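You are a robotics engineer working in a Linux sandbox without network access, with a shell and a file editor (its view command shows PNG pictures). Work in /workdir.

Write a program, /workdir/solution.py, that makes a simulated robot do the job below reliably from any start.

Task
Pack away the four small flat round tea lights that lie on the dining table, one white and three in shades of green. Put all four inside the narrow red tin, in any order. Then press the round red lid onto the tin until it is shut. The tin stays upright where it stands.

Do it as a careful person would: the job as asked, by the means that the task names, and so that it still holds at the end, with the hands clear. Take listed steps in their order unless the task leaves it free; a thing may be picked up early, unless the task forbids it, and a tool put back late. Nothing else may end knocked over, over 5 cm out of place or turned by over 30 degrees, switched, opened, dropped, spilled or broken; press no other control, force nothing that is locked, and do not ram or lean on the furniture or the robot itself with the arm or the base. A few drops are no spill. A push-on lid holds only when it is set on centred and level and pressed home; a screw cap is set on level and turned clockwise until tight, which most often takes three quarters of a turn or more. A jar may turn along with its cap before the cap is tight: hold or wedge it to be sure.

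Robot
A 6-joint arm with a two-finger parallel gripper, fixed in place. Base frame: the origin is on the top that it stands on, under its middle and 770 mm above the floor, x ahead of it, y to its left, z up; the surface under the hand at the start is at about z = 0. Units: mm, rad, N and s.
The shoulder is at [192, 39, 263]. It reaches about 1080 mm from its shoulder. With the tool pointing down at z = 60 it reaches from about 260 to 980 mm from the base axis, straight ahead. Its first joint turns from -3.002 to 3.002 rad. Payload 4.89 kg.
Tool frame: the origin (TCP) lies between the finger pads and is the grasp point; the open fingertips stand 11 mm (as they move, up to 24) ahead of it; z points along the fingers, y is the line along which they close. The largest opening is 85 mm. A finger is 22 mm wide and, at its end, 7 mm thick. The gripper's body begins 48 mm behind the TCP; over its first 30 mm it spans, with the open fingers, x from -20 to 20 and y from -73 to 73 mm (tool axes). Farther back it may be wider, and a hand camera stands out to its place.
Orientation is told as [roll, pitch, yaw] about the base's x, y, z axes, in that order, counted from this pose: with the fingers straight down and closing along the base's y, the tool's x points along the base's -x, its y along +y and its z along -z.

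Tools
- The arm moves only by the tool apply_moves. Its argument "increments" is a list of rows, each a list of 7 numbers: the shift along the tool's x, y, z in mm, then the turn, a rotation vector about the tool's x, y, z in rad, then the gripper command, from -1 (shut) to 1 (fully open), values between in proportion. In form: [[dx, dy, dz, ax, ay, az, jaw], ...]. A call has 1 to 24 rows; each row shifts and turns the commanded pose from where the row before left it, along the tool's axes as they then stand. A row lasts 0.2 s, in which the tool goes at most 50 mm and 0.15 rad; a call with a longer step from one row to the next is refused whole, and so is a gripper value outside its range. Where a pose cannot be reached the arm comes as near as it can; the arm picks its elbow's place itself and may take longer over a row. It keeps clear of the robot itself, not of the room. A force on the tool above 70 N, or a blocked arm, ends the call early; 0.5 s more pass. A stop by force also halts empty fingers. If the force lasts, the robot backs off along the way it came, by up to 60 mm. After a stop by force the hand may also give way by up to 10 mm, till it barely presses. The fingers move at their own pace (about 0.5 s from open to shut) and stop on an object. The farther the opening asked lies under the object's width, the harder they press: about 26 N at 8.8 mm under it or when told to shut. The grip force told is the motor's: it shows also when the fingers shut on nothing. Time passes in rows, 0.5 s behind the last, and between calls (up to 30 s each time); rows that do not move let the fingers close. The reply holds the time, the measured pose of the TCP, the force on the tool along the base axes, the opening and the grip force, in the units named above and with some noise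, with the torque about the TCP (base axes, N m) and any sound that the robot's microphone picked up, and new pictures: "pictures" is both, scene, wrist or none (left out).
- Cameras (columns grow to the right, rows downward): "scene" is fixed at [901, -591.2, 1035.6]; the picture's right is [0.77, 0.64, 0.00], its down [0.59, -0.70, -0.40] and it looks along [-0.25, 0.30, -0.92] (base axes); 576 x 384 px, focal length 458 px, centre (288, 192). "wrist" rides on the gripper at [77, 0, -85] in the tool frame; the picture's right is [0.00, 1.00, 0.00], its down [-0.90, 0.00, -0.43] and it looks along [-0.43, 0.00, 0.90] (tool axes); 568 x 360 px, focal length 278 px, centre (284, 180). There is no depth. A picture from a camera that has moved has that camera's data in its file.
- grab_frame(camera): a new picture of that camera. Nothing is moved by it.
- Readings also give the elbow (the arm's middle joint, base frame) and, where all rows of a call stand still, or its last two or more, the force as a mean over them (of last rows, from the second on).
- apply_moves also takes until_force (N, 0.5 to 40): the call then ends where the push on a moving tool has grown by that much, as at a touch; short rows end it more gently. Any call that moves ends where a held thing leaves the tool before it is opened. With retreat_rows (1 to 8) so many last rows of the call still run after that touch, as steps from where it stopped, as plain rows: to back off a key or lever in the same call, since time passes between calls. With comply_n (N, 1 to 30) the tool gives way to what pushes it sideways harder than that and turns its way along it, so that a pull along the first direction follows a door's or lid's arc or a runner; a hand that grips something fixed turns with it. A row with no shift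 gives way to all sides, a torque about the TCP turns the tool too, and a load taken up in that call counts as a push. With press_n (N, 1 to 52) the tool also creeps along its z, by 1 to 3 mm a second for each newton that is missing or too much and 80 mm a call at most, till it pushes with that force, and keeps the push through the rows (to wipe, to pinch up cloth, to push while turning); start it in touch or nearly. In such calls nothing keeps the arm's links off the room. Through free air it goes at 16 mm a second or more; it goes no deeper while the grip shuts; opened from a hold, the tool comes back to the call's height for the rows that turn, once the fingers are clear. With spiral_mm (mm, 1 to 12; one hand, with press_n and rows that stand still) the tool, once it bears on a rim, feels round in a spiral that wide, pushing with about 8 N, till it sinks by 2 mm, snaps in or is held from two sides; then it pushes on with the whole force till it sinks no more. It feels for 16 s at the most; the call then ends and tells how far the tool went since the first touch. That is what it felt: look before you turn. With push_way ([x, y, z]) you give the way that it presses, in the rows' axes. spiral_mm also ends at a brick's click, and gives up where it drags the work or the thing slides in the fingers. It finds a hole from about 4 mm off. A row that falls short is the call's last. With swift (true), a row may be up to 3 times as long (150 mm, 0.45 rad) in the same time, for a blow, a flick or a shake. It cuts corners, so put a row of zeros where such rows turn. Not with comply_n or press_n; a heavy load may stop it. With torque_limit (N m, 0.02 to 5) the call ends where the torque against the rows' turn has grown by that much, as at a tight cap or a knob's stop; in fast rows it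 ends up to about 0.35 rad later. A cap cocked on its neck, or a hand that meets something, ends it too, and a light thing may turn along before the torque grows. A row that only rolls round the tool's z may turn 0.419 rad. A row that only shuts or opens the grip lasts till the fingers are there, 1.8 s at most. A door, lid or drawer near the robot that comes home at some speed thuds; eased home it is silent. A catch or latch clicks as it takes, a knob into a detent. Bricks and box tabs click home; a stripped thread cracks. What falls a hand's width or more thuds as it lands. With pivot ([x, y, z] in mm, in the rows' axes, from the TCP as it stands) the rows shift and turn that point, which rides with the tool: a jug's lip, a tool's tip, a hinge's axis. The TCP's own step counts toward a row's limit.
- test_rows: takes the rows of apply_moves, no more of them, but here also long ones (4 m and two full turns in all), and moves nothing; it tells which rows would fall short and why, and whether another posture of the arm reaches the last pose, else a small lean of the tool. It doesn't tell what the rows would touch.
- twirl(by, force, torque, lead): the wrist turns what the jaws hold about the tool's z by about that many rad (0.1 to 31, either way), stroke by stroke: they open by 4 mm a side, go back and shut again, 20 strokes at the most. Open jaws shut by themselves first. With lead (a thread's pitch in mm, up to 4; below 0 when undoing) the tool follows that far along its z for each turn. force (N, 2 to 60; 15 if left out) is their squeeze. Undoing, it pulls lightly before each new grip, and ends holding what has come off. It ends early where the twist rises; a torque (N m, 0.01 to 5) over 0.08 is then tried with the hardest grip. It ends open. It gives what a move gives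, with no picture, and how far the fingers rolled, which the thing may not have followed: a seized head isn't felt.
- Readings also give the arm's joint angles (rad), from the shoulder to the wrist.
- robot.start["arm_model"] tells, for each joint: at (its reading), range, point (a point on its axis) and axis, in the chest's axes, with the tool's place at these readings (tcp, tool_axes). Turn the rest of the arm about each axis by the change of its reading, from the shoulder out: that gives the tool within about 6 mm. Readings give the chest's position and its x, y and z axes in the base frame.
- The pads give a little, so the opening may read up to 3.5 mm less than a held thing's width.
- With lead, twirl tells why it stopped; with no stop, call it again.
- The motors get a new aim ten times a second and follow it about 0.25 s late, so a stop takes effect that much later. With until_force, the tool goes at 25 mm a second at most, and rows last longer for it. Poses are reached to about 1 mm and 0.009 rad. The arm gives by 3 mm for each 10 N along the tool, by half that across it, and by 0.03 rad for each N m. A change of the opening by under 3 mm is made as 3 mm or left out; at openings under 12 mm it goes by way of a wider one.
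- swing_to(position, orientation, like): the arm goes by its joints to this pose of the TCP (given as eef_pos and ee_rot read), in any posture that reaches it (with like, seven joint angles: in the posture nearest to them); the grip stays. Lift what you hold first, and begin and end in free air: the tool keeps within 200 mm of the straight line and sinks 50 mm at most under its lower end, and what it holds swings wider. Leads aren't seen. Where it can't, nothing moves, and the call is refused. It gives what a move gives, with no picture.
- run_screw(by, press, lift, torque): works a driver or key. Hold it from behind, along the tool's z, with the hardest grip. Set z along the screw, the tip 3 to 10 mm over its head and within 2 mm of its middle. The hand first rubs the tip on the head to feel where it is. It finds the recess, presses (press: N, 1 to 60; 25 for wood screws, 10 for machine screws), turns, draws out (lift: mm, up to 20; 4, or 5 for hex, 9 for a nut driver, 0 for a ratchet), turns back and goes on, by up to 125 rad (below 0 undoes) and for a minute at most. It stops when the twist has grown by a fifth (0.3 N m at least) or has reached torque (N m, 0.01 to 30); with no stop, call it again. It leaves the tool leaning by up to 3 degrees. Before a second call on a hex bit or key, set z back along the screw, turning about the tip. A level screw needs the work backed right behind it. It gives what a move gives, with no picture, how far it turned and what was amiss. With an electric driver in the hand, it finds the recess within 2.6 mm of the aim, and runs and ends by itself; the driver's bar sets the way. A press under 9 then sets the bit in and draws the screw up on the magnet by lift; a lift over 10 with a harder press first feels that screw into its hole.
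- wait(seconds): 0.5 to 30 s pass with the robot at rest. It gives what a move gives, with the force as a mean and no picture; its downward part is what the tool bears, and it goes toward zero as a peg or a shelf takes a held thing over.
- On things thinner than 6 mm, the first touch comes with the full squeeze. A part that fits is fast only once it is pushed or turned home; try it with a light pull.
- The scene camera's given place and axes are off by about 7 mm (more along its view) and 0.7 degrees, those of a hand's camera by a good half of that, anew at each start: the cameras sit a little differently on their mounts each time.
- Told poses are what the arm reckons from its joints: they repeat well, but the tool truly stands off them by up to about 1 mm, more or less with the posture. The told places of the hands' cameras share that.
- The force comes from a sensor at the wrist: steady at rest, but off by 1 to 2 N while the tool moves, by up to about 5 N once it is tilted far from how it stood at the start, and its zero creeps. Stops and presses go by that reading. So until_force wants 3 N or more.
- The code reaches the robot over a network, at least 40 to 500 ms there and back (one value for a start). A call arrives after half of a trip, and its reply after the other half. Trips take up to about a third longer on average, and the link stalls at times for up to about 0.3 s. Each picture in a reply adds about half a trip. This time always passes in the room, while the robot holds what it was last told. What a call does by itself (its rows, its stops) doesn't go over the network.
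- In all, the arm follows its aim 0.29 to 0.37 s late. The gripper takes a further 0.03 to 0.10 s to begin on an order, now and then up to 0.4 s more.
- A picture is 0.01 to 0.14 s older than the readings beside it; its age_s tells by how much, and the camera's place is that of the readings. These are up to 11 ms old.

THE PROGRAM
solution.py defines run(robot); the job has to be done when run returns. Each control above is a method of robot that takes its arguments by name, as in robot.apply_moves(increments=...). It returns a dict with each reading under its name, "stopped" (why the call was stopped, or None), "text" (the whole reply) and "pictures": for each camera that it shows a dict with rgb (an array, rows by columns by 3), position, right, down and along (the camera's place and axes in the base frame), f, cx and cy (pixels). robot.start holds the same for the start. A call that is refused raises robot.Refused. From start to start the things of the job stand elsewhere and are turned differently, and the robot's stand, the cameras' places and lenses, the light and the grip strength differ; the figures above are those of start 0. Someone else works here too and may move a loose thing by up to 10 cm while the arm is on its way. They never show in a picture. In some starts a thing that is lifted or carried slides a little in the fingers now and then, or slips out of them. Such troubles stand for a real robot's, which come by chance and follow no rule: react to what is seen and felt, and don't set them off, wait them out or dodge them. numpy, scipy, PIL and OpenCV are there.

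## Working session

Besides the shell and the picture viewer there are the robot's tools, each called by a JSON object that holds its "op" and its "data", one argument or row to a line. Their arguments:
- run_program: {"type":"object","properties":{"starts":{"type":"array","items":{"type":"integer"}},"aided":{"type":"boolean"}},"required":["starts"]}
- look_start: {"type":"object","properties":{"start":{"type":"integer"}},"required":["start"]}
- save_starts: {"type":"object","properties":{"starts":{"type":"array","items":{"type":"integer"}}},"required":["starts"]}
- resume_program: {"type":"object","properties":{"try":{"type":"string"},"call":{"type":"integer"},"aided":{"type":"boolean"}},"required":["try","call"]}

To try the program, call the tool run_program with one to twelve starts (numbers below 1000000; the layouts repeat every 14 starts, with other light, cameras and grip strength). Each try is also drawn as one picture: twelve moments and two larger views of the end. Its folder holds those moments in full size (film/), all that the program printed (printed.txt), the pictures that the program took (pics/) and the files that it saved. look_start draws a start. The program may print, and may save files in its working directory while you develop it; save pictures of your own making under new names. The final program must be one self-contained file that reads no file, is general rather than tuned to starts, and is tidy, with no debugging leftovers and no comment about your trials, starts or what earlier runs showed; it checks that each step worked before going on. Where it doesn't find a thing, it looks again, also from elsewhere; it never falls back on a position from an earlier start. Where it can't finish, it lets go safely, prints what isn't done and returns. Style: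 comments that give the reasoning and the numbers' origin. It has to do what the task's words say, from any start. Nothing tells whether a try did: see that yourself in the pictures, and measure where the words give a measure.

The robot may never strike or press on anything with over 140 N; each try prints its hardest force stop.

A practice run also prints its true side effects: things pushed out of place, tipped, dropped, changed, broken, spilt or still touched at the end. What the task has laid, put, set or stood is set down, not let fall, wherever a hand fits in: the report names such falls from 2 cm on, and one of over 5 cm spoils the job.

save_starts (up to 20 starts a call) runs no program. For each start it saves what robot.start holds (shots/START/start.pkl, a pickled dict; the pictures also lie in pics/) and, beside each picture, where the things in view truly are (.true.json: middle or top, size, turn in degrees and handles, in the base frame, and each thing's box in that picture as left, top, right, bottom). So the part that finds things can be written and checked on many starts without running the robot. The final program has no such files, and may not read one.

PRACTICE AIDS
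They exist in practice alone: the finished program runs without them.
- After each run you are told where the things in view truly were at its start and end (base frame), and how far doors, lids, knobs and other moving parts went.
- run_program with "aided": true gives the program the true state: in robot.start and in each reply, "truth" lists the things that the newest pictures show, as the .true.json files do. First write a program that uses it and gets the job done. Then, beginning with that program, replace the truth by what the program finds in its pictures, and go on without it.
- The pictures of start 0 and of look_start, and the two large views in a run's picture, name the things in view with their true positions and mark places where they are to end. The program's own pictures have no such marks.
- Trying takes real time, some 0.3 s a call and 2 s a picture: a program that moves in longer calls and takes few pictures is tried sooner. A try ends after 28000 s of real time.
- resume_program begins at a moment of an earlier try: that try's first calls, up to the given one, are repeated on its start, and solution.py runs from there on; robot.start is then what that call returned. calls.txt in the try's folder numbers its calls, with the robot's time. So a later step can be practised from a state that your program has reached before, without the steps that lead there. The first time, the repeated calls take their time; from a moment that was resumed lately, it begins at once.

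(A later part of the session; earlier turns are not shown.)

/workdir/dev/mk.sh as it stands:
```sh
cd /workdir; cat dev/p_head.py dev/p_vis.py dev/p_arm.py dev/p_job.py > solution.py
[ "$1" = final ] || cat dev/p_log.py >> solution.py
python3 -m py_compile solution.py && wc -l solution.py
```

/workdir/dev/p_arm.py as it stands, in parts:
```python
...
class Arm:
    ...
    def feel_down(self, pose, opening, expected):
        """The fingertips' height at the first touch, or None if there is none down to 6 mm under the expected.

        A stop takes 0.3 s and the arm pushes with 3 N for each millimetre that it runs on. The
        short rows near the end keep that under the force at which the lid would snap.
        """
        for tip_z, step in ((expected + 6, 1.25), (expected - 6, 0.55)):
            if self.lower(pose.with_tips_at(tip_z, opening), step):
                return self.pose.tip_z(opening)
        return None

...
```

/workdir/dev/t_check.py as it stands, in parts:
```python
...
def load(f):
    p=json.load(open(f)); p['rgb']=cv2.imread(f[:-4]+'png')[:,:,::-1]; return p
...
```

```bash
cd /workdir && python3 - <<'EOF'
s=open('dev/p_arm.py').read()
a="""        A stop takes 0.3 s and the arm pushes with 3 N for each millimetre that it runs on. The
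        short rows near the end keep that under the force at which the lid would snap.
"""
assert a in s
s=s.replace(a,"""        A stop takes 0.3 s and the arm pushes with 3 N for each millimetre that it runs on. The
        short rows near the end keep that run under a millimetre, so that the touch stays light.
""")
open('dev/p_arm.py','w').write(s)
EOF
sh dev/mk.sh final && diff dev/final_v1.py solution.py; cp solution.py dev/final_v2.py; grep -n -i "trial\|start[s ]\| runs\? \|debug\|truth" solution.py
```

```text
984 solution.py
486c486
<         short rows near the end keep that under the force at which the lid would snap.
---
>         short rows near the end keep that run under a millimetre, so that the touch stays light.
57:# A shape's outline runs along its top, but on the side facing the camera at the height `foot`.
85:        run = (z - self.place[2]) / np.minimum(rays[..., 2], -0.05)
309:        run = (self.span ** 2 + UPPER_ARM ** 2 - FOREARM ** 2) / (2 * self.span)
310:        elbow = self.shoulder + run * along + np.sqrt(max(UPPER_ARM ** 2 - run ** 2, 0)) * np.cross(along, self.left)
349:    """Poses from start to goal, at most `step` mm and 0.14 rad apart (a row may turn 0.15).
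485:        A stop takes 0.3 s and the arm pushes with 3 N for each millimetre that it runs on. The
486:        short rows near the end keep that run under a millimetre, so that the touch stays light.
```

{"op": "run_program", "data": {
  "starts": [124,125,126,127,128,129,130,131,132,133,134,135]
}}

```text
start 124: the program ran to its end; ended at 173 s after 87 calls; force stops 0; side effects: none; picture: runs/026_start124/film.png
truly, at the start (base frame, mm): tea light middle [370.0, -607.0, 7.0], turned 19.0 degrees; storage tin middle [320.0, -514.0, 55.0], turned -117.0 degrees; tea light middle [442.0, -952.0, 7.0], turned -97.0 degrees; tea light middle [368.0, -972.0, 7.0], turned 174.0 degrees; tea light middle [200.0, -850.0, 7.0], turned 180.0 degrees
truly, at the end (base frame, mm): storage tin middle [320.0, -515.0, 55.0], turned -117.0 degrees; storage tin lid middle [320.0, -515.0, 105.0], turned -157.0 degrees

start 125: the program ran to its end; ended at 157 s after 89 calls; force stops 0; side effects: none; picture: runs/026_start125/film.png
truly, at the start (base frame, mm): tea light middle [200.0, 596.0, 7.0], turned -86.0 degrees; storage tin middle [219.0, 861.0, 55.0], turned 116.0 degrees; tea light middle [327.0, 851.0, 7.0], turned 115.0 degrees; tea light middle [360.0, 937.0, 7.0], turned 111.0 degrees; tea light middle [460.0, 742.0, 7.0], turned -45.0 degrees
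truly, at the end (base frame, mm): storage tin middle [219.0, 861.0, 55.0], turned 116.0 degrees; storage tin lid middle [219.0, 861.0, 105.0], turned -20.0 degrees; salt dish middle [573.0, 997.0, 14.0], turned -45.0 degrees

start 126: the program ran to its end; ended at 196 s after 91 calls; force stops 0; side effects: none; picture: runs/026_start126/film.png
truly, at the start (base frame, mm): tea light middle [1045.0, -301.0, 7.0], turned 15.0 degrees; storage tin middle [820.0, -187.0, 55.0], turned 104.0 degrees; tea light middle [763.0, -276.0, 7.0], turned 157.0 degrees; tea light middle [734.0, -345.0, 7.0], turned 91.0 degrees; tea light middle [813.0, -530.0, 7.0], turned -135.0 degrees
truly, at the end (base frame, mm): storage tin middle [821.0, -187.0, 55.0], turned 104.0 degrees; storage tin lid middle [821.0, -187.0, 105.0], turned -115.0 degrees

start 127: the program ran to its end; ended at 154 s after 88 calls; force stops 0; side effects: none; picture: runs/026_start127/film.png
truly, at the start (base frame, mm): tea light middle [1015.0, 390.0, 7.0], turned 141.0 degrees; storage tin middle [836.0, 339.0, 55.0], turned -90.0 degrees; tea light middle [712.0, 430.0, 7.0], turned 117.0 degrees; tea light middle [845.0, 452.0, 7.0], turned 111.0 degrees; tea light middle [950.0, 200.0, 7.0], turned -90.0 degrees
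truly, at the end (base frame, mm): storage tin middle [837.0, 340.0, 55.0], turned -90.0 degrees; storage tin lid middle [837.0, 340.0, 105.0], turned -79.0 degrees; salt dish middle [1210.0, 300.0, 14.0], turned -90.0 degrees

start 128: the program ran to its end; ended at 166 s after 91 calls; force stops 0; side effects: none; picture: runs/026_start128/film.png
truly, at the start (base frame, mm): tea light middle [100.0, 573.0, 7.0], turned -166.0 degrees; storage tin middle [179.0, 698.0, 55.0], turned 162.0 degrees; tea light middle [291.0, 913.0, 7.0], turned -44.0 degrees; tea light middle [298.0, 814.0, 7.0], turned 134.0 degrees; tea light middle [389.0, 672.0, 7.0], turned -45.0 degrees
truly, at the end (base frame, mm): storage tin middle [179.0, 699.0, 55.0], turned 162.0 degrees; storage tin lid middle [179.0, 699.0, 105.0], turned -30.0 degrees; salt dish middle [502.0, 926.0, 14.0], turned -45.0 degrees

start 129: the program ran to its end; ended at 216 s after 99 calls; force stops 0; side effects: none; picture: runs/026_start129/film.png
truly, at the start (base frame, mm): tea light middle [128.0, 853.0, 7.0], turned -78.0 degrees; storage tin middle [190.0, 689.0, 55.0], turned -139.0 degrees; tea light middle [214.0, 807.0, 7.0], turned 163.0 degrees; tea light middle [354.0, 884.0, 7.0], turned 150.0 degrees; tea light middle [389.0, 672.0, 7.0], turned -45.0 degrees
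truly, at the end (base frame, mm): storage tin middle [190.0, 690.0, 55.0], turned -139.0 degrees; storage tin lid middle [190.0, 690.0, 105.0], turned -25.0 degrees; salt dish middle [502.0, 926.0, 14.0], turned -45.0 degrees

start 130: the program ran to its end; ended at 194 s after 98 calls; force stops 0; side effects: none; picture: runs/026_start130/film.png
truly, at the start (base frame, mm): tea light middle [758.0, -35.0, 7.0], turned -145.0 degrees; storage tin middle [796.0, -331.0, 55.0], turned -118.0 degrees; tea light middle [1000.0, -239.0, 7.0], turned -46.0 degrees; tea light middle [979.0, -418.0, 7.0], turned 159.0 degrees; tea light middle [743.0, -459.0, 7.0], turned -135.0 degrees; storage tin lid middle [636.0, -382.0, 8.0], turned -135.0 degrees
truly, at the end (base frame, mm): storage tin middle [797.0, -331.0, 55.0], turned -118.0 degrees; storage tin lid middle [797.0, -331.0, 105.0], turned -124.0 degrees; salt dish middle [997.0, -573.0, 14.0], turned -135.0 degrees

start 131: the program ran to its end; ended at 196 s after 95 calls; force stops 0; side effects: none; picture: runs/026_start131/film.png
truly, at the start (base frame, mm): tea light middle [297.0, -512.0, 7.0], turned -81.0 degrees; storage tin middle [435.0, -500.0, 55.0], turned -143.0 degrees; tea light middle [512.0, -632.0, 7.0], turned 55.0 degrees; tea light middle [402.0, -879.0, 7.0], turned -153.0 degrees; tea light middle [200.0, -750.0, 7.0], turned 180.0 degrees; storage tin lid middle [180.0, -620.0, 8.0], turned 180.0 degrees
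truly, at the end (base frame, mm): storage tin middle [435.0, -500.0, 55.0], turned -143.0 degrees; storage tin lid middle [435.0, -500.0, 105.0], turned -150.0 degrees

start 132: the program ran to its end; ended at 193 s after 89 calls; force stops 0; side effects: none; picture: runs/026_start132/film.png
truly, at the start (base frame, mm): tea light middle [886.0, 423.0, 7.0], turned 19.0 degrees; storage tin middle [751.0, 399.0, 55.0], turned -151.0 degrees; tea light middle [826.0, 514.0, 7.0], turned 49.0 degrees; tea light middle [951.0, 408.0, 7.0], turned -78.0 degrees; tea light middle [850.0, 200.0, 7.0], turned -90.0 degrees
truly, at the end (base frame, mm): storage tin middle [752.0, 399.0, 55.0], turned -151.0 degrees; storage tin lid middle [752.0, 399.0, 105.0], turned -76.0 degrees; salt dish middle [1110.0, 300.0, 14.0], turned -90.0 degrees

start 133: the program ran to its end; ended at 159 s after 86 calls; force stops 0; side effects: none; picture: runs/026_start133/film.png
truly, at the start (base frame, mm): tea light middle [186.0, 581.0, 7.0], turned 101.0 degrees; storage tin middle [205.0, 764.0, 55.0], turned 81.0 degrees; tea light middle [214.0, 903.0, 7.0], turned -95.0 degrees; tea light middle [374.0, 812.0, 7.0], turned -9.0 degrees; tea light middle [389.0, 672.0, 7.0], turned -45.0 degrees; storage tin lid middle [311.0, 566.0, 8.0], turned -45.0 degrees
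truly, at the end (base frame, mm): storage tin middle [206.0, 764.0, 55.0], turned 81.0 degrees; storage tin lid middle [206.0, 764.0, 105.0], turned -25.0 degrees

start 134: the program ran to its end; ended at 180 s after 89 calls; force stops 0; side effects: none; picture: runs/026_start134/film.png
truly, at the start (base frame, mm): tea light middle [830.0, 461.0, 7.0], turned 32.0 degrees; storage tin middle [906.0, 226.0, 55.0], turned 85.0 degrees; tea light middle [1092.0, 207.0, 7.0], turned -5.0 degrees; tea light middle [1028.0, 228.0, 7.0], turned -122.0 degrees; tea light middle [1050.0, 150.0, 7.0], turned -90.0 degrees; card label middle [200.0, 140.0, 0.0], turned 0.0 degrees; ink pad middle [200.0, 250.0, 6.0], turned 0.0 degrees
truly, at the end (base frame, mm): storage tin middle [907.0, 225.0, 55.0], turned 86.0 degrees; storage tin lid middle [907.0, 225.0, 105.0], turned -80.0 degrees

start 135: the program ran to its end; ended at 170 s after 86 calls; force stops 0; side effects: none; picture: runs/026_start135/film.png
truly, at the start (base frame, mm): tea light middle [758.0, 470.0, 7.0], turned 157.0 degrees; storage tin middle [818.0, 312.0, 55.0], turned 112.0 degrees; tea light middle [969.0, 456.0, 7.0], turned -35.0 degrees; tea light middle [847.0, 394.0, 7.0], turned -156.0 degrees; tea light middle [1000.0, 200.0, 7.0], turned -90.0 degrees; teaspoon middle [190.0, 460.0, 4.0], turned 0.0 degrees; cocoa mug middle [170.0, 545.0, 43.0], turned -90.0 degrees; ink pad middle [150.0, 300.0, 6.0], turned 0.0 degrees; honey jar middle [50.0, 420.0, 51.0], turned 8.0 degrees
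truly, at the end (base frame, mm): storage tin middle [819.0, 313.0, 55.0], turned 112.0 degrees; storage tin lid middle [819.0, 313.0, 105.0], turned -75.0 degrees
```

```bash
cd /workdir && cmp solution.py dev/final_v2.py && echo same && python3 dev/t_check.py 026
```

```text
same
026_start124 counts [1, 2, 3, 4, 4] later scene pictures [] wrist 27 ''
026_start125 counts [1, 2, 3, 4, 4] later scene pictures [] wrist 27 ''
026_start126 counts [1, 2, 3, 4, 4] later scene pictures [] wrist 27 ''
026_start127 counts [1, 2, 3, 4, 4] later scene pictures [] wrist 27 ''
026_start128 counts [1, 2, 3, 4, 4] later scene pictures [] wrist 27 ''
026_start129 counts [0, 1, 2, 3, 4, 4] later scene pictures ['029'] wrist 31 ''
026_start130 counts [1, 2, 3, 4, 4] later scene pictures ['061'] wrist 30 ''
026_start131 counts [1, 2, 3, 4, 4] later scene pictures [] wrist 30 ''
026_start132 counts [1, 2, 2, 4, 4] later scene pictures [] wrist 27 ''
026_start133 counts [1, 2, 3, 4, 4] later scene pictures [] wrist 27 ''
026_start134 counts [1, 2, 3, 4, 4] later scene pictures [] wrist 27 ''
026_start135 counts [1, 2, 3, 4, 4] later scene pictures [] wrist 27 ''
```

View /workdir/my/check.png

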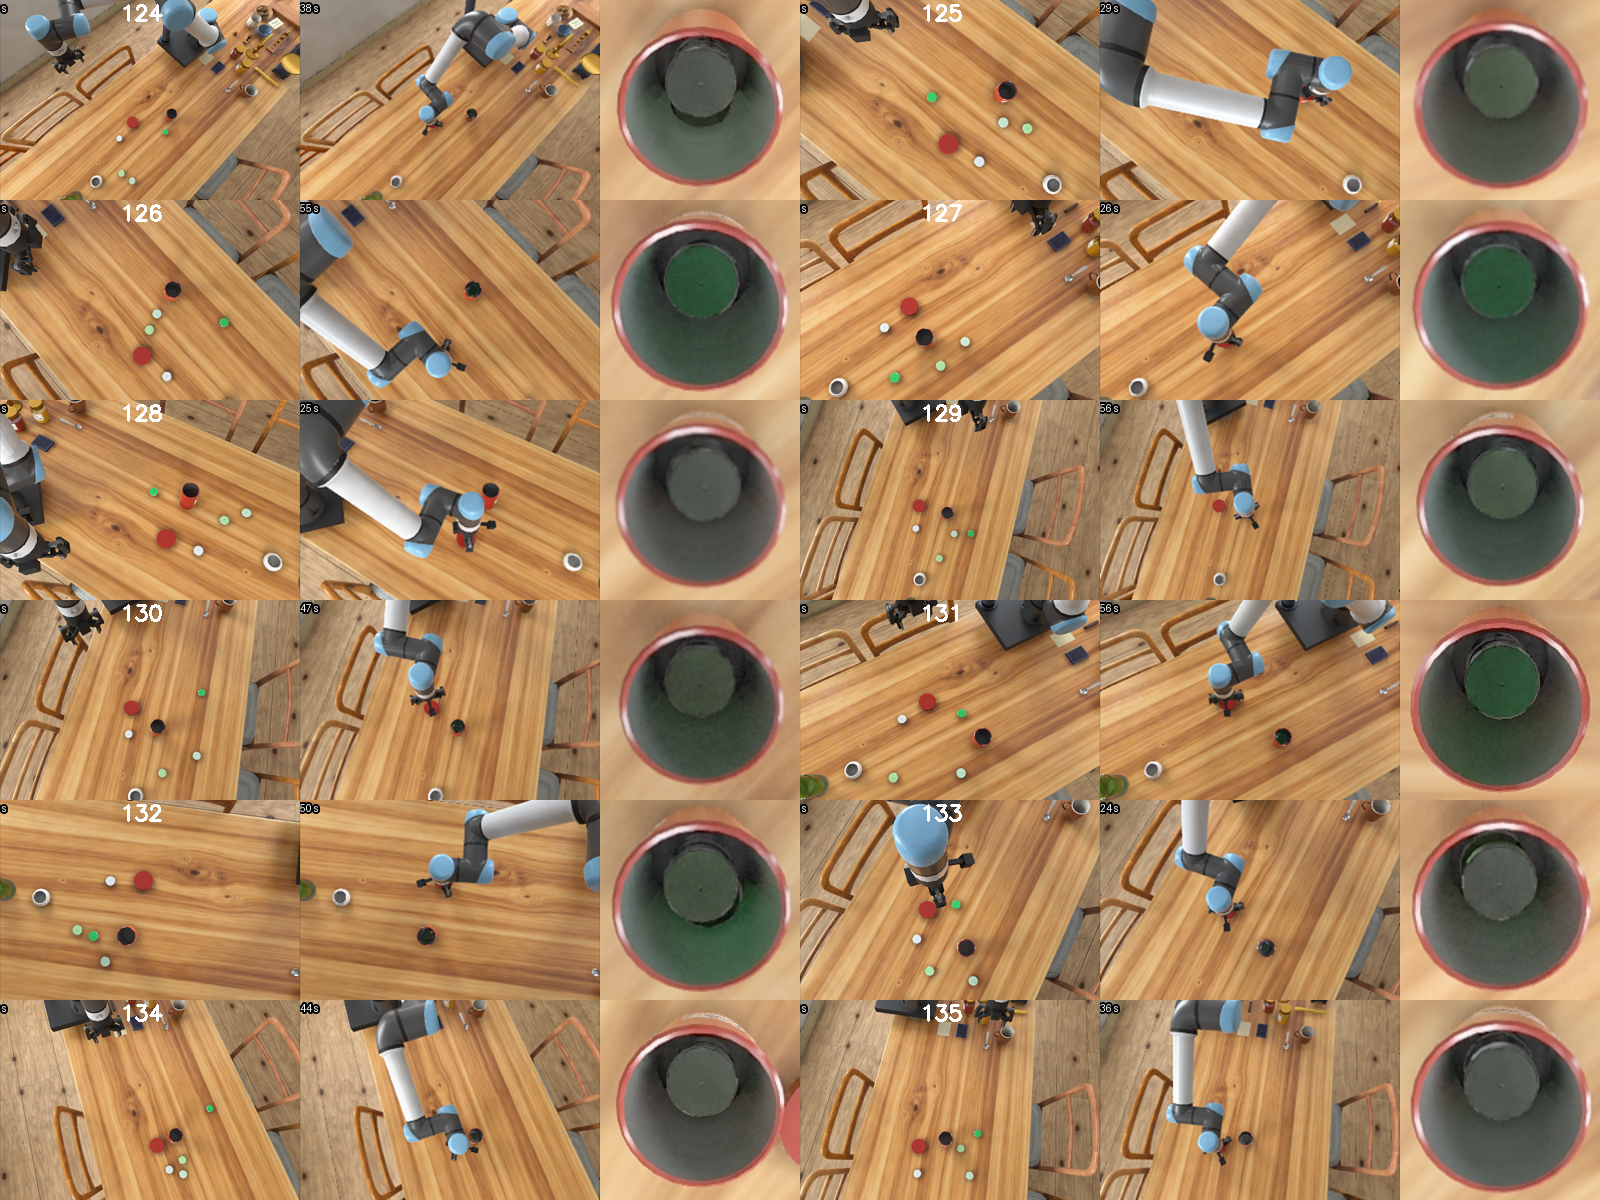

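```bash
cd /workdir && cat dev/t_check.py; ls; ls -d */026* 2>/dev/null
```

```text
import glob,json,sys,os
exec(open('solution.py').read())
def load(f):
    p=json.load(open(f)); p['rgb']=cv2.imread(f[:-4]+'png')[:,:,::-1]; return p
ims=[]
for r in sorted(glob.glob(f'runs/{sys.argv[1]}_*')):
    counts=[];last=None;tin=None
    S=[(p,View(p).find(MOUTH)) for p in map(load,sorted(glob.glob(r+'/pics/*wrist.json'))[1:6])]
    mount,tin,mis=fit_mount([(p,c[0]) for p,c in S if c])
    for f in sorted(glob.glob(r+'/pics/*wrist.json'))[6:]:
        p=json.load(open(f)); p['rgb']=cv2.imread(f[:-4]+'png')[:,:,::-1]
        v=View(p,mount)
        if not 235<v.place[2]<262 or abs(v.axes[2,2]+0.9)>0.03: continue
        m=[c for c in v.find(MOUTH) if c.support>0.8 and 30<distance(c.xy,v.place[:2])<56]
        if m:
            counts.append(v.count_stack(m[0].xy)); last=v,m[0].xy
    scenes=[os.path.basename(f)[:3] for f in sorted(glob.glob(r+'/pics/*scene.png'))][1:]
    print(r[5:],'counts',counts,'later scene pictures',scenes,'wrist',len(glob.glob(r+'/pics/*wrist.png')),repr(open(r+'/printed.txt').read()))
    v,m=last; u=v.pixels(at_height(m,90.)).round().astype(int)
    c=v.picture['rgb'][max(u[1]-75,0):u[1]+75,u[0]-75:u[0]+75][:,:,::-1]
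    c=cv2.resize((255*(c/255.)**0.6).astype('u1'),(200,200))
    film=cv2.imread(r+'/film.png')
    im=np.hstack([film[0:200,10:310],film[400:600,330:630],c]).copy()
    cv2.putText(im,r[14:],(120,20),0,0.7,(255,255,255),2); ims.append(im)
if len(ims)%2: ims.append(ims[0]*0)
cv2.imwrite('my/check.png',np.vstack([np.hstack(ims[k:k+2]) for k in range(0,len(ims),2)]))
__pycache__
dev
my
pics
runs
shots
solution.py
start0
runs/026_start124
runs/026_start125
runs/026_start126
runs/026_start127
runs/026_start128
runs/026_start129
runs/026_start130
runs/026_start131
runs/026_start132
runs/026_start133
runs/026_start134
runs/026_start135
```

```bash
cd /workdir && for s in 129 130 132; do echo == $s; ls runs/026_start$s runs/026_start$s/pics | tr '\n' ' '; echo; done; sed -n 18,40p runs/026_start129/calls.txt | cut -c1-220; echo; sed -n 50,70p runs/026_start130/calls.txt | cut -c1-220; grep -n "def run" -A75 solution.py | head -150
```

```text
== 129
runs/026_start129: calls.txt film film.png pics printed.txt solution.py  runs/026_start129/pics: 000_scene.json 000_scene.png 000_wrist.json 000_wrist.png 002_wrist.json 002_wrist.png 005_wrist.json 005_wrist.png 008_wrist.json 008_wrist.png 011_wrist.json 011_wrist.png 014_wrist.json 014_wrist.png 017_wrist.json 017_wrist.png 019_wrist.json 019_wrist.png 029_scene.json 029_scene.png 029_wrist.json 029_wrist.png 031_wrist.json 031_wrist.png 034_wrist.json 034_wrist.png 036_wrist.json 036_wrist.png 044_wrist.json 044_wrist.png 049_wrist.json 049_wrist.png 052_wrist.json 052_wrist.png 054_wrist.json 054_wrist.png 061_wrist.json 061_wrist.png 066_wrist.json 066_wrist.png 069_wrist.json 069_wrist.png 071_wrist.json 071_wrist.png 078_wrist.json 078_wrist.png 083_wrist.json 083_wrist.png 085_wrist.json 085_wrist.png 088_wrist.json 088_wrist.png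 094_wrist.json 094_wrist.png 099_wrist.json 099_wrist.png 101_wrist.json 101_wrist.png 104_wrist.json 104_wrist.png 106_wrist.json 106_wrist.png 112_wrist.json 112_wrist.png 119_wrist.json 119_wrist.png 
== 130
runs/026_start130: calls.txt film film.png pics printed.txt solution.py  runs/026_start130/pics: 000_scene.json 000_scene.png 000_wrist.json 000_wrist.png 002_wrist.json 002_wrist.png 005_wrist.json 005_wrist.png 007_wrist.json 007_wrist.png 010_wrist.json 010_wrist.png 013_wrist.json 013_wrist.png 015_wrist.json 015_wrist.png 018_wrist.json 018_wrist.png 024_wrist.json 024_wrist.png 030_wrist.json 030_wrist.png 032_wrist.json 032_wrist.png 035_wrist.json 035_wrist.png 042_wrist.json 042_wrist.png 047_wrist.json 047_wrist.png 049_wrist.json 049_wrist.png 052_wrist.json 052_wrist.png 061_scene.json 061_scene.png 061_wrist.json 061_wrist.png 063_wrist.json 063_wrist.png 066_wrist.json 066_wrist.png 072_wrist.json 072_wrist.png 077_wrist.json 077_wrist.png 080_wrist.json 080_wrist.png 083_wrist.json 083_wrist.png 089_wrist.json 089_wrist.png 094_wrist.json 094_wrist.png 096_wrist.json 096_wrist.png 099_wrist.json 099_wrist.png 101_wrist.json 101_wrist.png 107_wrist.json 107_wrist.png 116_wrist.json 116_wrist.png 
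== 132
runs/026_start132: calls.txt film film.png pics printed.txt solution.py  runs/026_start132/pics: 000_scene.json 000_scene.png 000_wrist.json 000_wrist.png 003_wrist.json 003_wrist.png 006_wrist.json 006_wrist.png 009_wrist.json 009_wrist.png 012_wrist.json 012_wrist.png 014_wrist.json 014_wrist.png 017_wrist.json 017_wrist.png 020_wrist.json 020_wrist.png 027_wrist.json 027_wrist.png 032_wrist.json 032_wrist.png 035_wrist.json 035_wrist.png 037_wrist.json 037_wrist.png 044_wrist.json 044_wrist.png 049_wrist.json 049_wrist.png 052_wrist.json 052_wrist.png 054_wrist.json 054_wrist.png 061_wrist.json 061_wrist.png 066_wrist.json 066_wrist.png 069_wrist.json 069_wrist.png 071_wrist.json 071_wrist.png 078_wrist.json 078_wrist.png 083_wrist.json 083_wrist.png 085_wrist.json 085_wrist.png 088_wrist.json 088_wrist.png 090_wrist.json 090_wrist.png 096_wrist.json 096_wrist.png 107_wrist.json 107_wrist.png 
18 43.8 s apply_moves
19 45.4 s apply_moves
20 47.0 s apply_moves
21 48.2 s apply_moves
22 51.0 s apply_moves
23 52.4 s apply_moves
24 55.4 s apply_moves
25 56.7 s apply_moves
26 59.2 s apply_moves
27 60.5 s apply_moves
28 62.0 s apply_moves
29 65.5 s apply_moves
30 67.6 s apply_moves
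31 70.9 s apply_moves
32 72.2 s apply_moves
33 75.2 s apply_moves
34 76.6 s apply_moves
35 78.4 s apply_moves
36 79.7 s apply_moves
37 82.5 s apply_moves
38 83.8 s apply_moves
39 86.4 s apply_moves
40 87.7 s apply_moves

50 99.3 s apply_moves
51 100.3 s apply_moves
52 101.5 s apply_moves
53 104.8 s apply_moves
54 106.0 s apply_moves
55 109.3 s apply_moves
56 110.4 s apply_moves
57 113.0 s apply_moves
58 114.3 s apply_moves
59 116.0 s apply_moves
60 117.0 s apply_moves
61 120.1 s apply_moves
62 121.2 s apply_moves
63 123.4 s apply_moves
64 124.5 s apply_moves
65 125.7 s apply_moves
66 128.9 s apply_moves
67 130.2 s apply_moves
68 133.3 s apply_moves
69 134.4 s apply_moves
70 137.0 s apply_moves
973:def run(robot):
974-    job = Job(robot)
975-    try:
976-        job.table.calibrate()
977-        job.pack_lights()
978-        job.close_tin()
979-    except (GiveUp, Blocked, robot.Refused) as reason:
980-        print(f"Not done: the tin holds {job.packed} of {LIGHT_COUNT} tea lights and is not shut, as {reason}.")
981-    try:
982-        job.let_go()
983-    except (Blocked, robot.Refused) as reason:
984-        print(f"Not done: the hand could not be lifted clear, as {reason}.")
```

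```bash
cd /workdir && python3 - <<'E'
import cv2,glob,numpy as np
rows=[]
for s,n in ((129,'029'),(130,'061')):
    r=f'runs/026_start{s}/pics/'
    a=cv2.imread(r+'000_scene.png') if glob.glob(r+'000_scene.png') else cv2.imread(sorted(glob.glob(r+'*scene.png'))[0])
    b=cv2.imread(r+n+'_scene.png')
    rows.append(np.hstack([cv2.resize(a,(768,512)),cv2.resize(b,(768,512))]))
cv2.imwrite('my/slips026.png',np.vstack(rows))
E
```

```text
(no output)
```

View /workdir/my/slips026.png

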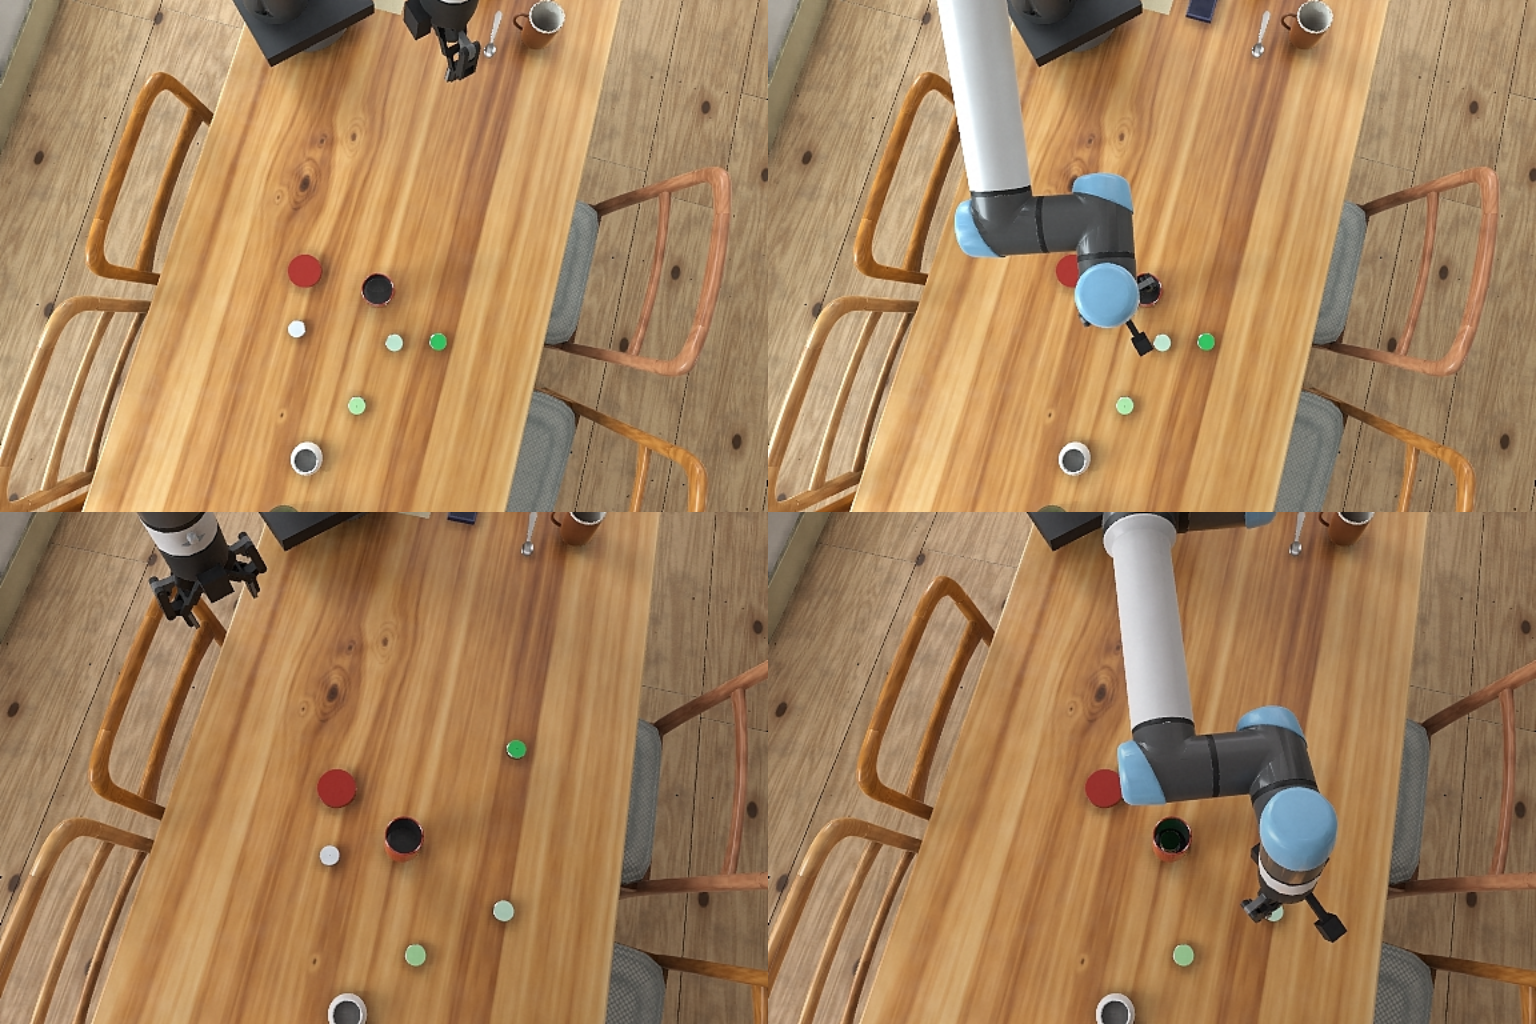

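```bash
cd /workdir && grep -n "class Job" -A190 solution.py
```

```text
688:class Job:
689-    def __init__(self, robot):
690-        self.arm = Arm(robot)
691-        self.table = Table(self.arm)
692-        self.grasp = None   # the pose in which the last thing was taken from the table
693-        self.packed = 0
694-
695-    # ---- choosing poses
696-
697-    def plan_over_tin(self, pitches, width):
698-        """A pose over the tin's middle that can also back off for a look, with the least roll; or None."""
699-        roll_now = Posture(self.arm.pose).roll
700-        for pitch in pitches:
701-            poses = [pinch_pose(self.table.tin, yaw, pitch, TRAVEL_Z, width) for yaw in YAWS]
702-            for over in sorted(poses, key=lambda pose: abs(Posture(pose).roll - roll_now)):
703-                if all(Posture(pose).reachable for pose in (over, over.backed_off(TIN_R + width / 2))):
704-                    return over
705-        return None
706-
707-    def over_tin(self, pitches, width):
708-        over = self.plan_over_tin(pitches, width)
709-        if over is None:
710-            raise GiveUp("the tin is out of reach")
711-        return over
712-
713-    def plan_grasp(self, shape, xy, floor=0.0, pitches=PITCHES):
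714-        """The best clear grasp and its cost; (None, inf) if there is none.
715-
716-        The thing stays level only if the hand keeps its pitch, so that pitch has to reach the tin too.
717-        A degree of lean costs 1, a radian of roll 1, and a millimetre of room 0.3 under 30 and 3 more under 12.
718-        """
719-        width, opening = 2 * shape.radius, OPENINGS[shape]
720-        hand, obstacles = hand_points(opening), self.table.obstacles(shape, xy)
721-        roll_now = Posture(self.arm.pose).roll
722-        best, least = None, np.inf
723-        for pitch in pitches:
724-            lean = abs(np.degrees(pitch))
725-            if lean > least or not self.plan_over_tin([pitch], width):
726-                continue
727-            for yaw in YAWS:
728-                pose = pinch_pose(xy, yaw, pitch, floor + GRIP_TIP_Z, width)
729-                posture = Posture(pose)
730-                cost = lean + abs(posture.roll - roll_now)
731-                if cost < least and posture.reachable and Posture(pose.with_tips_at(TRAVEL_Z, opening)).reachable:
732-                    room = clearance(pose, hand, obstacles)
733-                    cost += 0.3 * max(0, 30 - room) + 3 * max(0, 12 - room)
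734-                    if room > 2 and cost < least:
735-                        best, least = pose, cost
736-        return best, least
737-
738-    # ---- taking and setting down
739-
740-    def hover_over(self, shape, xy):
741-        """Look at the thing from straight above. Returns its place, None if it has gone, and the view."""
742-        for _ in range(3):
743-            grasp, _ = self.plan_grasp(shape, xy)
744-            self.arm.asked = OPENINGS[shape]
745-            self.arm.travel(grasp.with_tips_at(TRAVEL_Z, 2 * shape.radius) if grasp else viewpoint(xy, 200.0, 0.0))
746-            view = self.table.wrist_view()
747-            expected, xy = xy, self.table.confirm(shape, xy, view)
748-            if xy is None or distance(xy, expected) < 10:
749-                break
750-        return xy, view
751-
752-    def pick(self, shape, xy, pitches=PITCHES):
753-        """Take the thing that lies flat on the table at xy; True if it is held."""
754-        grasp, _ = self.plan_grasp(shape, xy, pitches=pitches)
755-        if grasp is None:
756-            return False
757-        # The look from close by is the most exact, and shows if the thing was moved meanwhile.
758-        self.arm.travel(grasp.shifted(z=LOW_LOOK))
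759-        circle = self.table.wrist_view().outline(shape, xy)
760-        if circle is None or circle.support < LIKELY or distance(circle.xy, xy) > 6:
761-            return False
762-        self.grasp = grasp.shifted(*(circle.xy - xy))
763-        return self.take(shape, self.grasp, 2 * shape.radius)
764-
765-    def take(self, shape, grasp, width=None):
766-        """Sink round the thing and shut; True if it is held, and at this width if one is given."""
767-        arm = self.arm
768-        arm.move(grasp.shifted(z=LOW_LOOK - 4), within=1.0)
769-        if not arm.lower(grasp) and arm.grip() and (width is None or abs(arm.opening - width) < 4):   # pads give 3.5
770-            self.table.forget(shape, grasp.tcp[:2])
771-            return True
772-        arm.set_opening(OPENINGS[shape])
773-        return False
774-
775-    def let_go(self):
776-        """Set a held thing down where it was taken from, and lift the hand clear."""
777-        arm = self.arm
778-        if arm.holding:
779-            with suppress(Lost):
780-                arm.travel(self.grasp.shifted(z=LOW_LOOK))
781-                arm.lower(self.grasp.shifted(z=-1))
782-            arm.set_opening(arm.opening + 15)
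783-        arm.rise(200.0)
784-
785-    def after_slip(self, shape):
786-        """Clear the view and see where the thing has landed."""
787-        self.arm.set_opening(OPENINGS[shape])
788-        self.let_go()
789-        self.table.look_round()
790-
791-    def inspect_tin(self, pitches=PITCHES, width=0.0):
792-        """Measure the tin from above, with a held thing this wide clear of its rim.
793-
794-        Returns the view, and the lid's place if it lies on the tin, else None.
795-        """
796-        table = self.table
797-        for _ in range(4):
798-            tin = table.tin
799-            self.arm.travel(self.over_tin(pitches, width).backed_off(TIN_R + width / 2))
800-            view = table.wrist_view()
801-            lids = [c.xy for c in view.find(LID_ON_TIN) if c.support > LIKELY and distance(c.xy, tin) < TIN_R]
802-            if lids and not self.arm.holding:
803-                return view, lids[0]
804-            if not table.sight_mouth(view):
805-                table.locate(MOUTH, afresh=True)
806-            elif distance(table.tin, tin) < 10:   # farther off, it is measured again from straight above
807-                return view, None
808-        raise GiveUp("the tin's mouth can't be made out")
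809-
810-    # ---- the tea lights
811-
812-    def pick_flat_light(self):
813-        """Take the tea light that is easiest to get at; that makes room round the others."""
814-        xy = min(self.table.places[LIGHT], key=lambda place: self.plan_grasp(LIGHT, place)[1])
815-        xy, _ = self.hover_over(LIGHT, xy)
816-        return xy is not None and self.pick(LIGHT, xy)
817-
818-    def pick_stray_light(self, stray):
819-        """Take a tea light that has fallen awkwardly, at whatever width the fingers meet it."""
820-        on_lid = any(distance(stray[:2], lid) < LID_R for lid in self.table.places[LID])
821-        floor = TIN_H if stray[2] > TIN_H else LID_H if on_lid else 0.0
822-        self.grasp, _ = self.plan_grasp(LIGHT, stray[:2], floor)
823-        if self.grasp is None:
824-            return False
825-        self.arm.asked = OPENINGS[LIGHT]
826-        self.arm.travel(self.grasp.shifted(z=LOW_LOOK + 10))   # on edge it is 38 mm high
827-        return self.take(LIGHT, self.grasp)
828-
829-    def put_in_tin(self):
830-        """Let go of the held tea light as low as the hand goes.
831-
832-        With a tea light between them the fingers are 66 mm across and the mouth 63, so they
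833-        stop just over the rim, with the tea light's foot in the mouth.
834-        """
835-        arm, table, width, pitches = self.arm, self.table, 2 * LIGHT_R, [self.grasp.pitch]
836-        for attempt in range(3):
837-            over = self.over_tin(pitches, width)
838-            arm.travel(over.with_tips_at(TIN_H + 20, width), within=2.0)
839-            mouth = table.wrist_view().outline(MOUTH, table.tin, least_fill=0.0)   # the tea light hides its middle
840-            in_place = attempt > 0 or (mouth and distance(mouth.xy, table.tin) < 5)   # the play is 12 mm a side
841-            if in_place and not arm.lower(over.with_tips_at(TIN_H + 1.5, width)):
842-                arm.set_opening(max(arm.opening, width) + 6)
843-                return
844-            self.inspect_tin(pitches, width)
845-        raise GiveUp("a tea light won't go into the tin")
846-
847-    def pack_lights(self):
848-        """Fill the tin until its stack shows all the tea lights."""
849-        table = self.table
850-        left_at_tin = 0   # how many left the fingers where they could fall in; there can't be more inside
851-        failures = 0      # in a row; every fourth try is made another way
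852-        while self.packed < LIGHT_COUNT:
853-            if failures == 8:
854-                raise GiveUp("a tea light can't be reached or gripped")
855-            try:
856-                if failures % 4 < 3 and (table.places[LIGHT] or table.search(LIGHT)):
857-                    at_tin = self.pick_flat_light()
858-                elif (stray := table.search_stray_light()) is not None:
859-                    at_tin = self.pick_stray_light(stray)
860-                elif table.places[LIGHT]:
861-                    at_tin = False
862-                elif left_at_tin >= LIGHT_COUNT:   # one that leans or stands in the tin spoils the count
863-                    print("The stack can't be counted, but no tea light is left on the table.")
864-                    self.packed = LIGHT_COUNT
865-                    return
866-                else:
867-                    raise GiveUp("a tea light is nowhere to be seen")
868-                if at_tin:
869-                    self.put_in_tin()
870-            except Lost:
871-                at_tin = distance(self.arm.tcp[:2], table.tin) < 2 * TIN_R
872-                self.after_slip(LIGHT)
873-            before = self.packed
874-            if at_tin:
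875-                left_at_tin += 1
876-                view, _ = self.inspect_tin()
877-                self.packed = min(view.count_stack(table.tin), left_at_tin)
878-            failures = 0 if self.packed > before else failures + 1
```

```bash
cd /workdir && python3 - <<'E'
import cv2,json,numpy as np
rows=[]
for s,ns in ((129,('019','029','031','034')),(130,('052','061','063','066')),(132,('049','066','083','085'))):
    r=f'runs/026_start{s}/pics/'
    row=[]
    for n in ns:
        a=cv2.imread(r+n+'_wrist.png'); a=cv2.resize(a,(480,304))
        p=json.load(open(r+n+'_wrist.json'))
        cv2.putText(a,f"{s} {n} z={p['position'][2]:.0f}",(5,20),0,0.6,(255,255,255),2); row.append(a)
    rows.append(np.hstack(row))
cv2.imwrite('my/slips026w.png',np.vstack(rows))
E
```

```text
(no output)
```

View /workdir/my/slips026w.png

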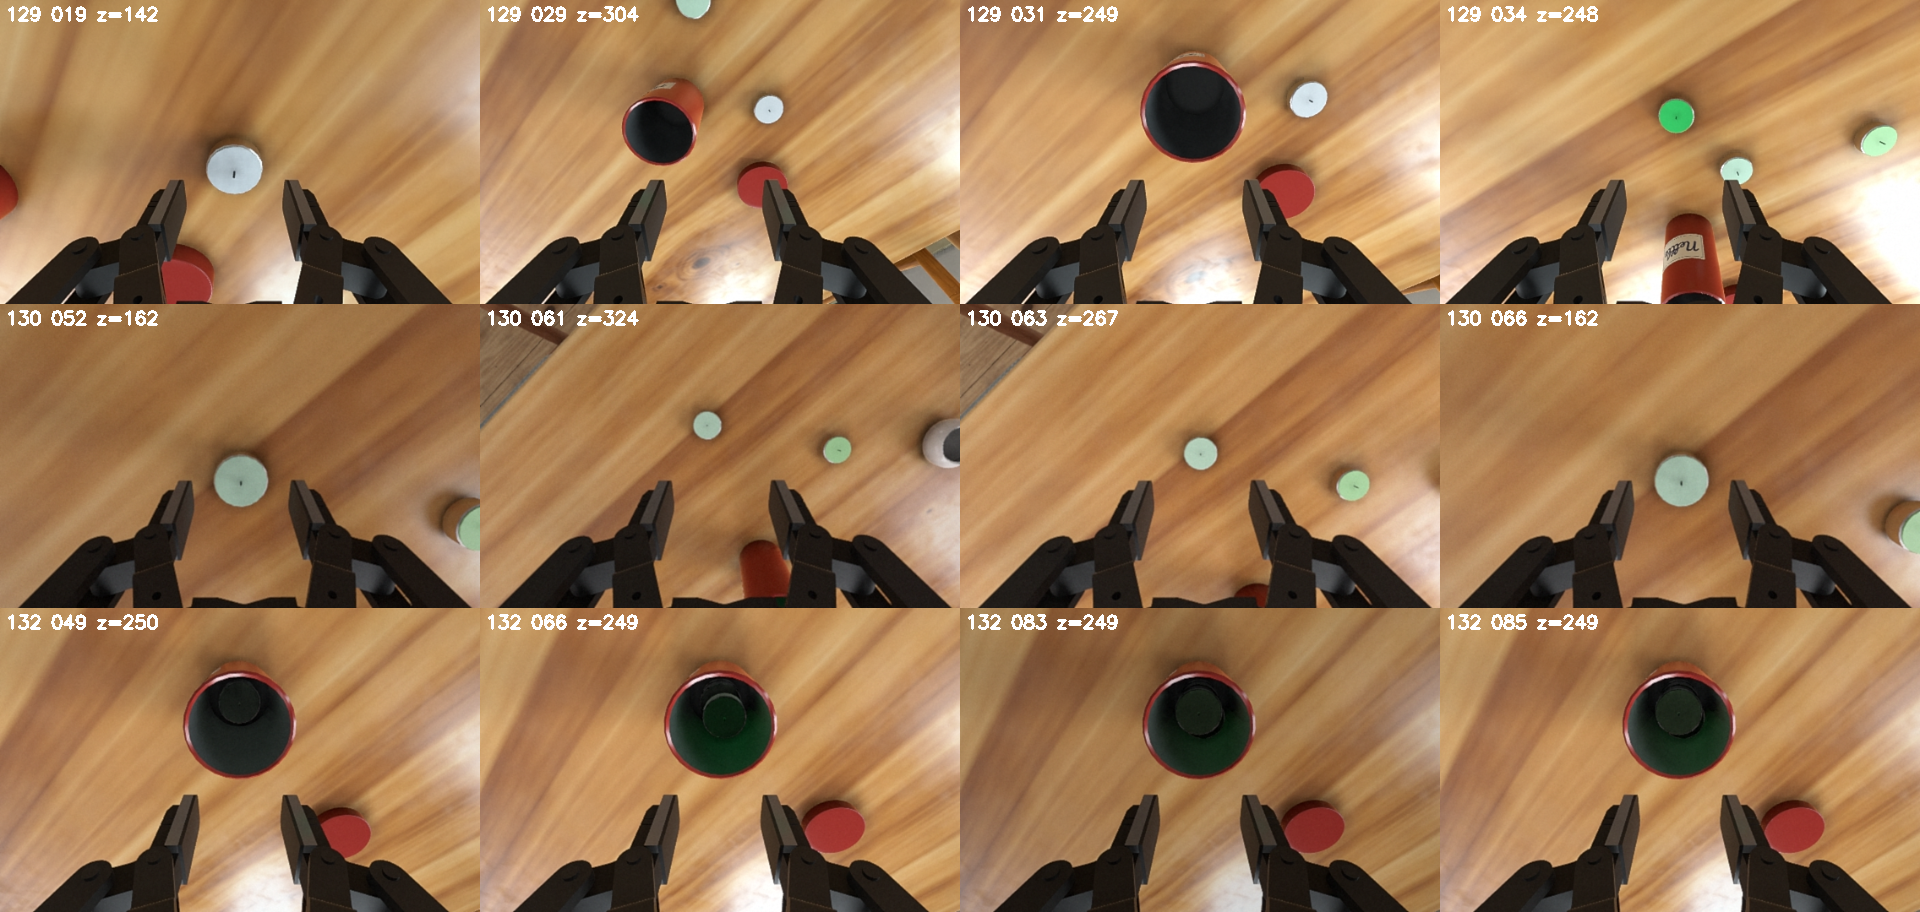

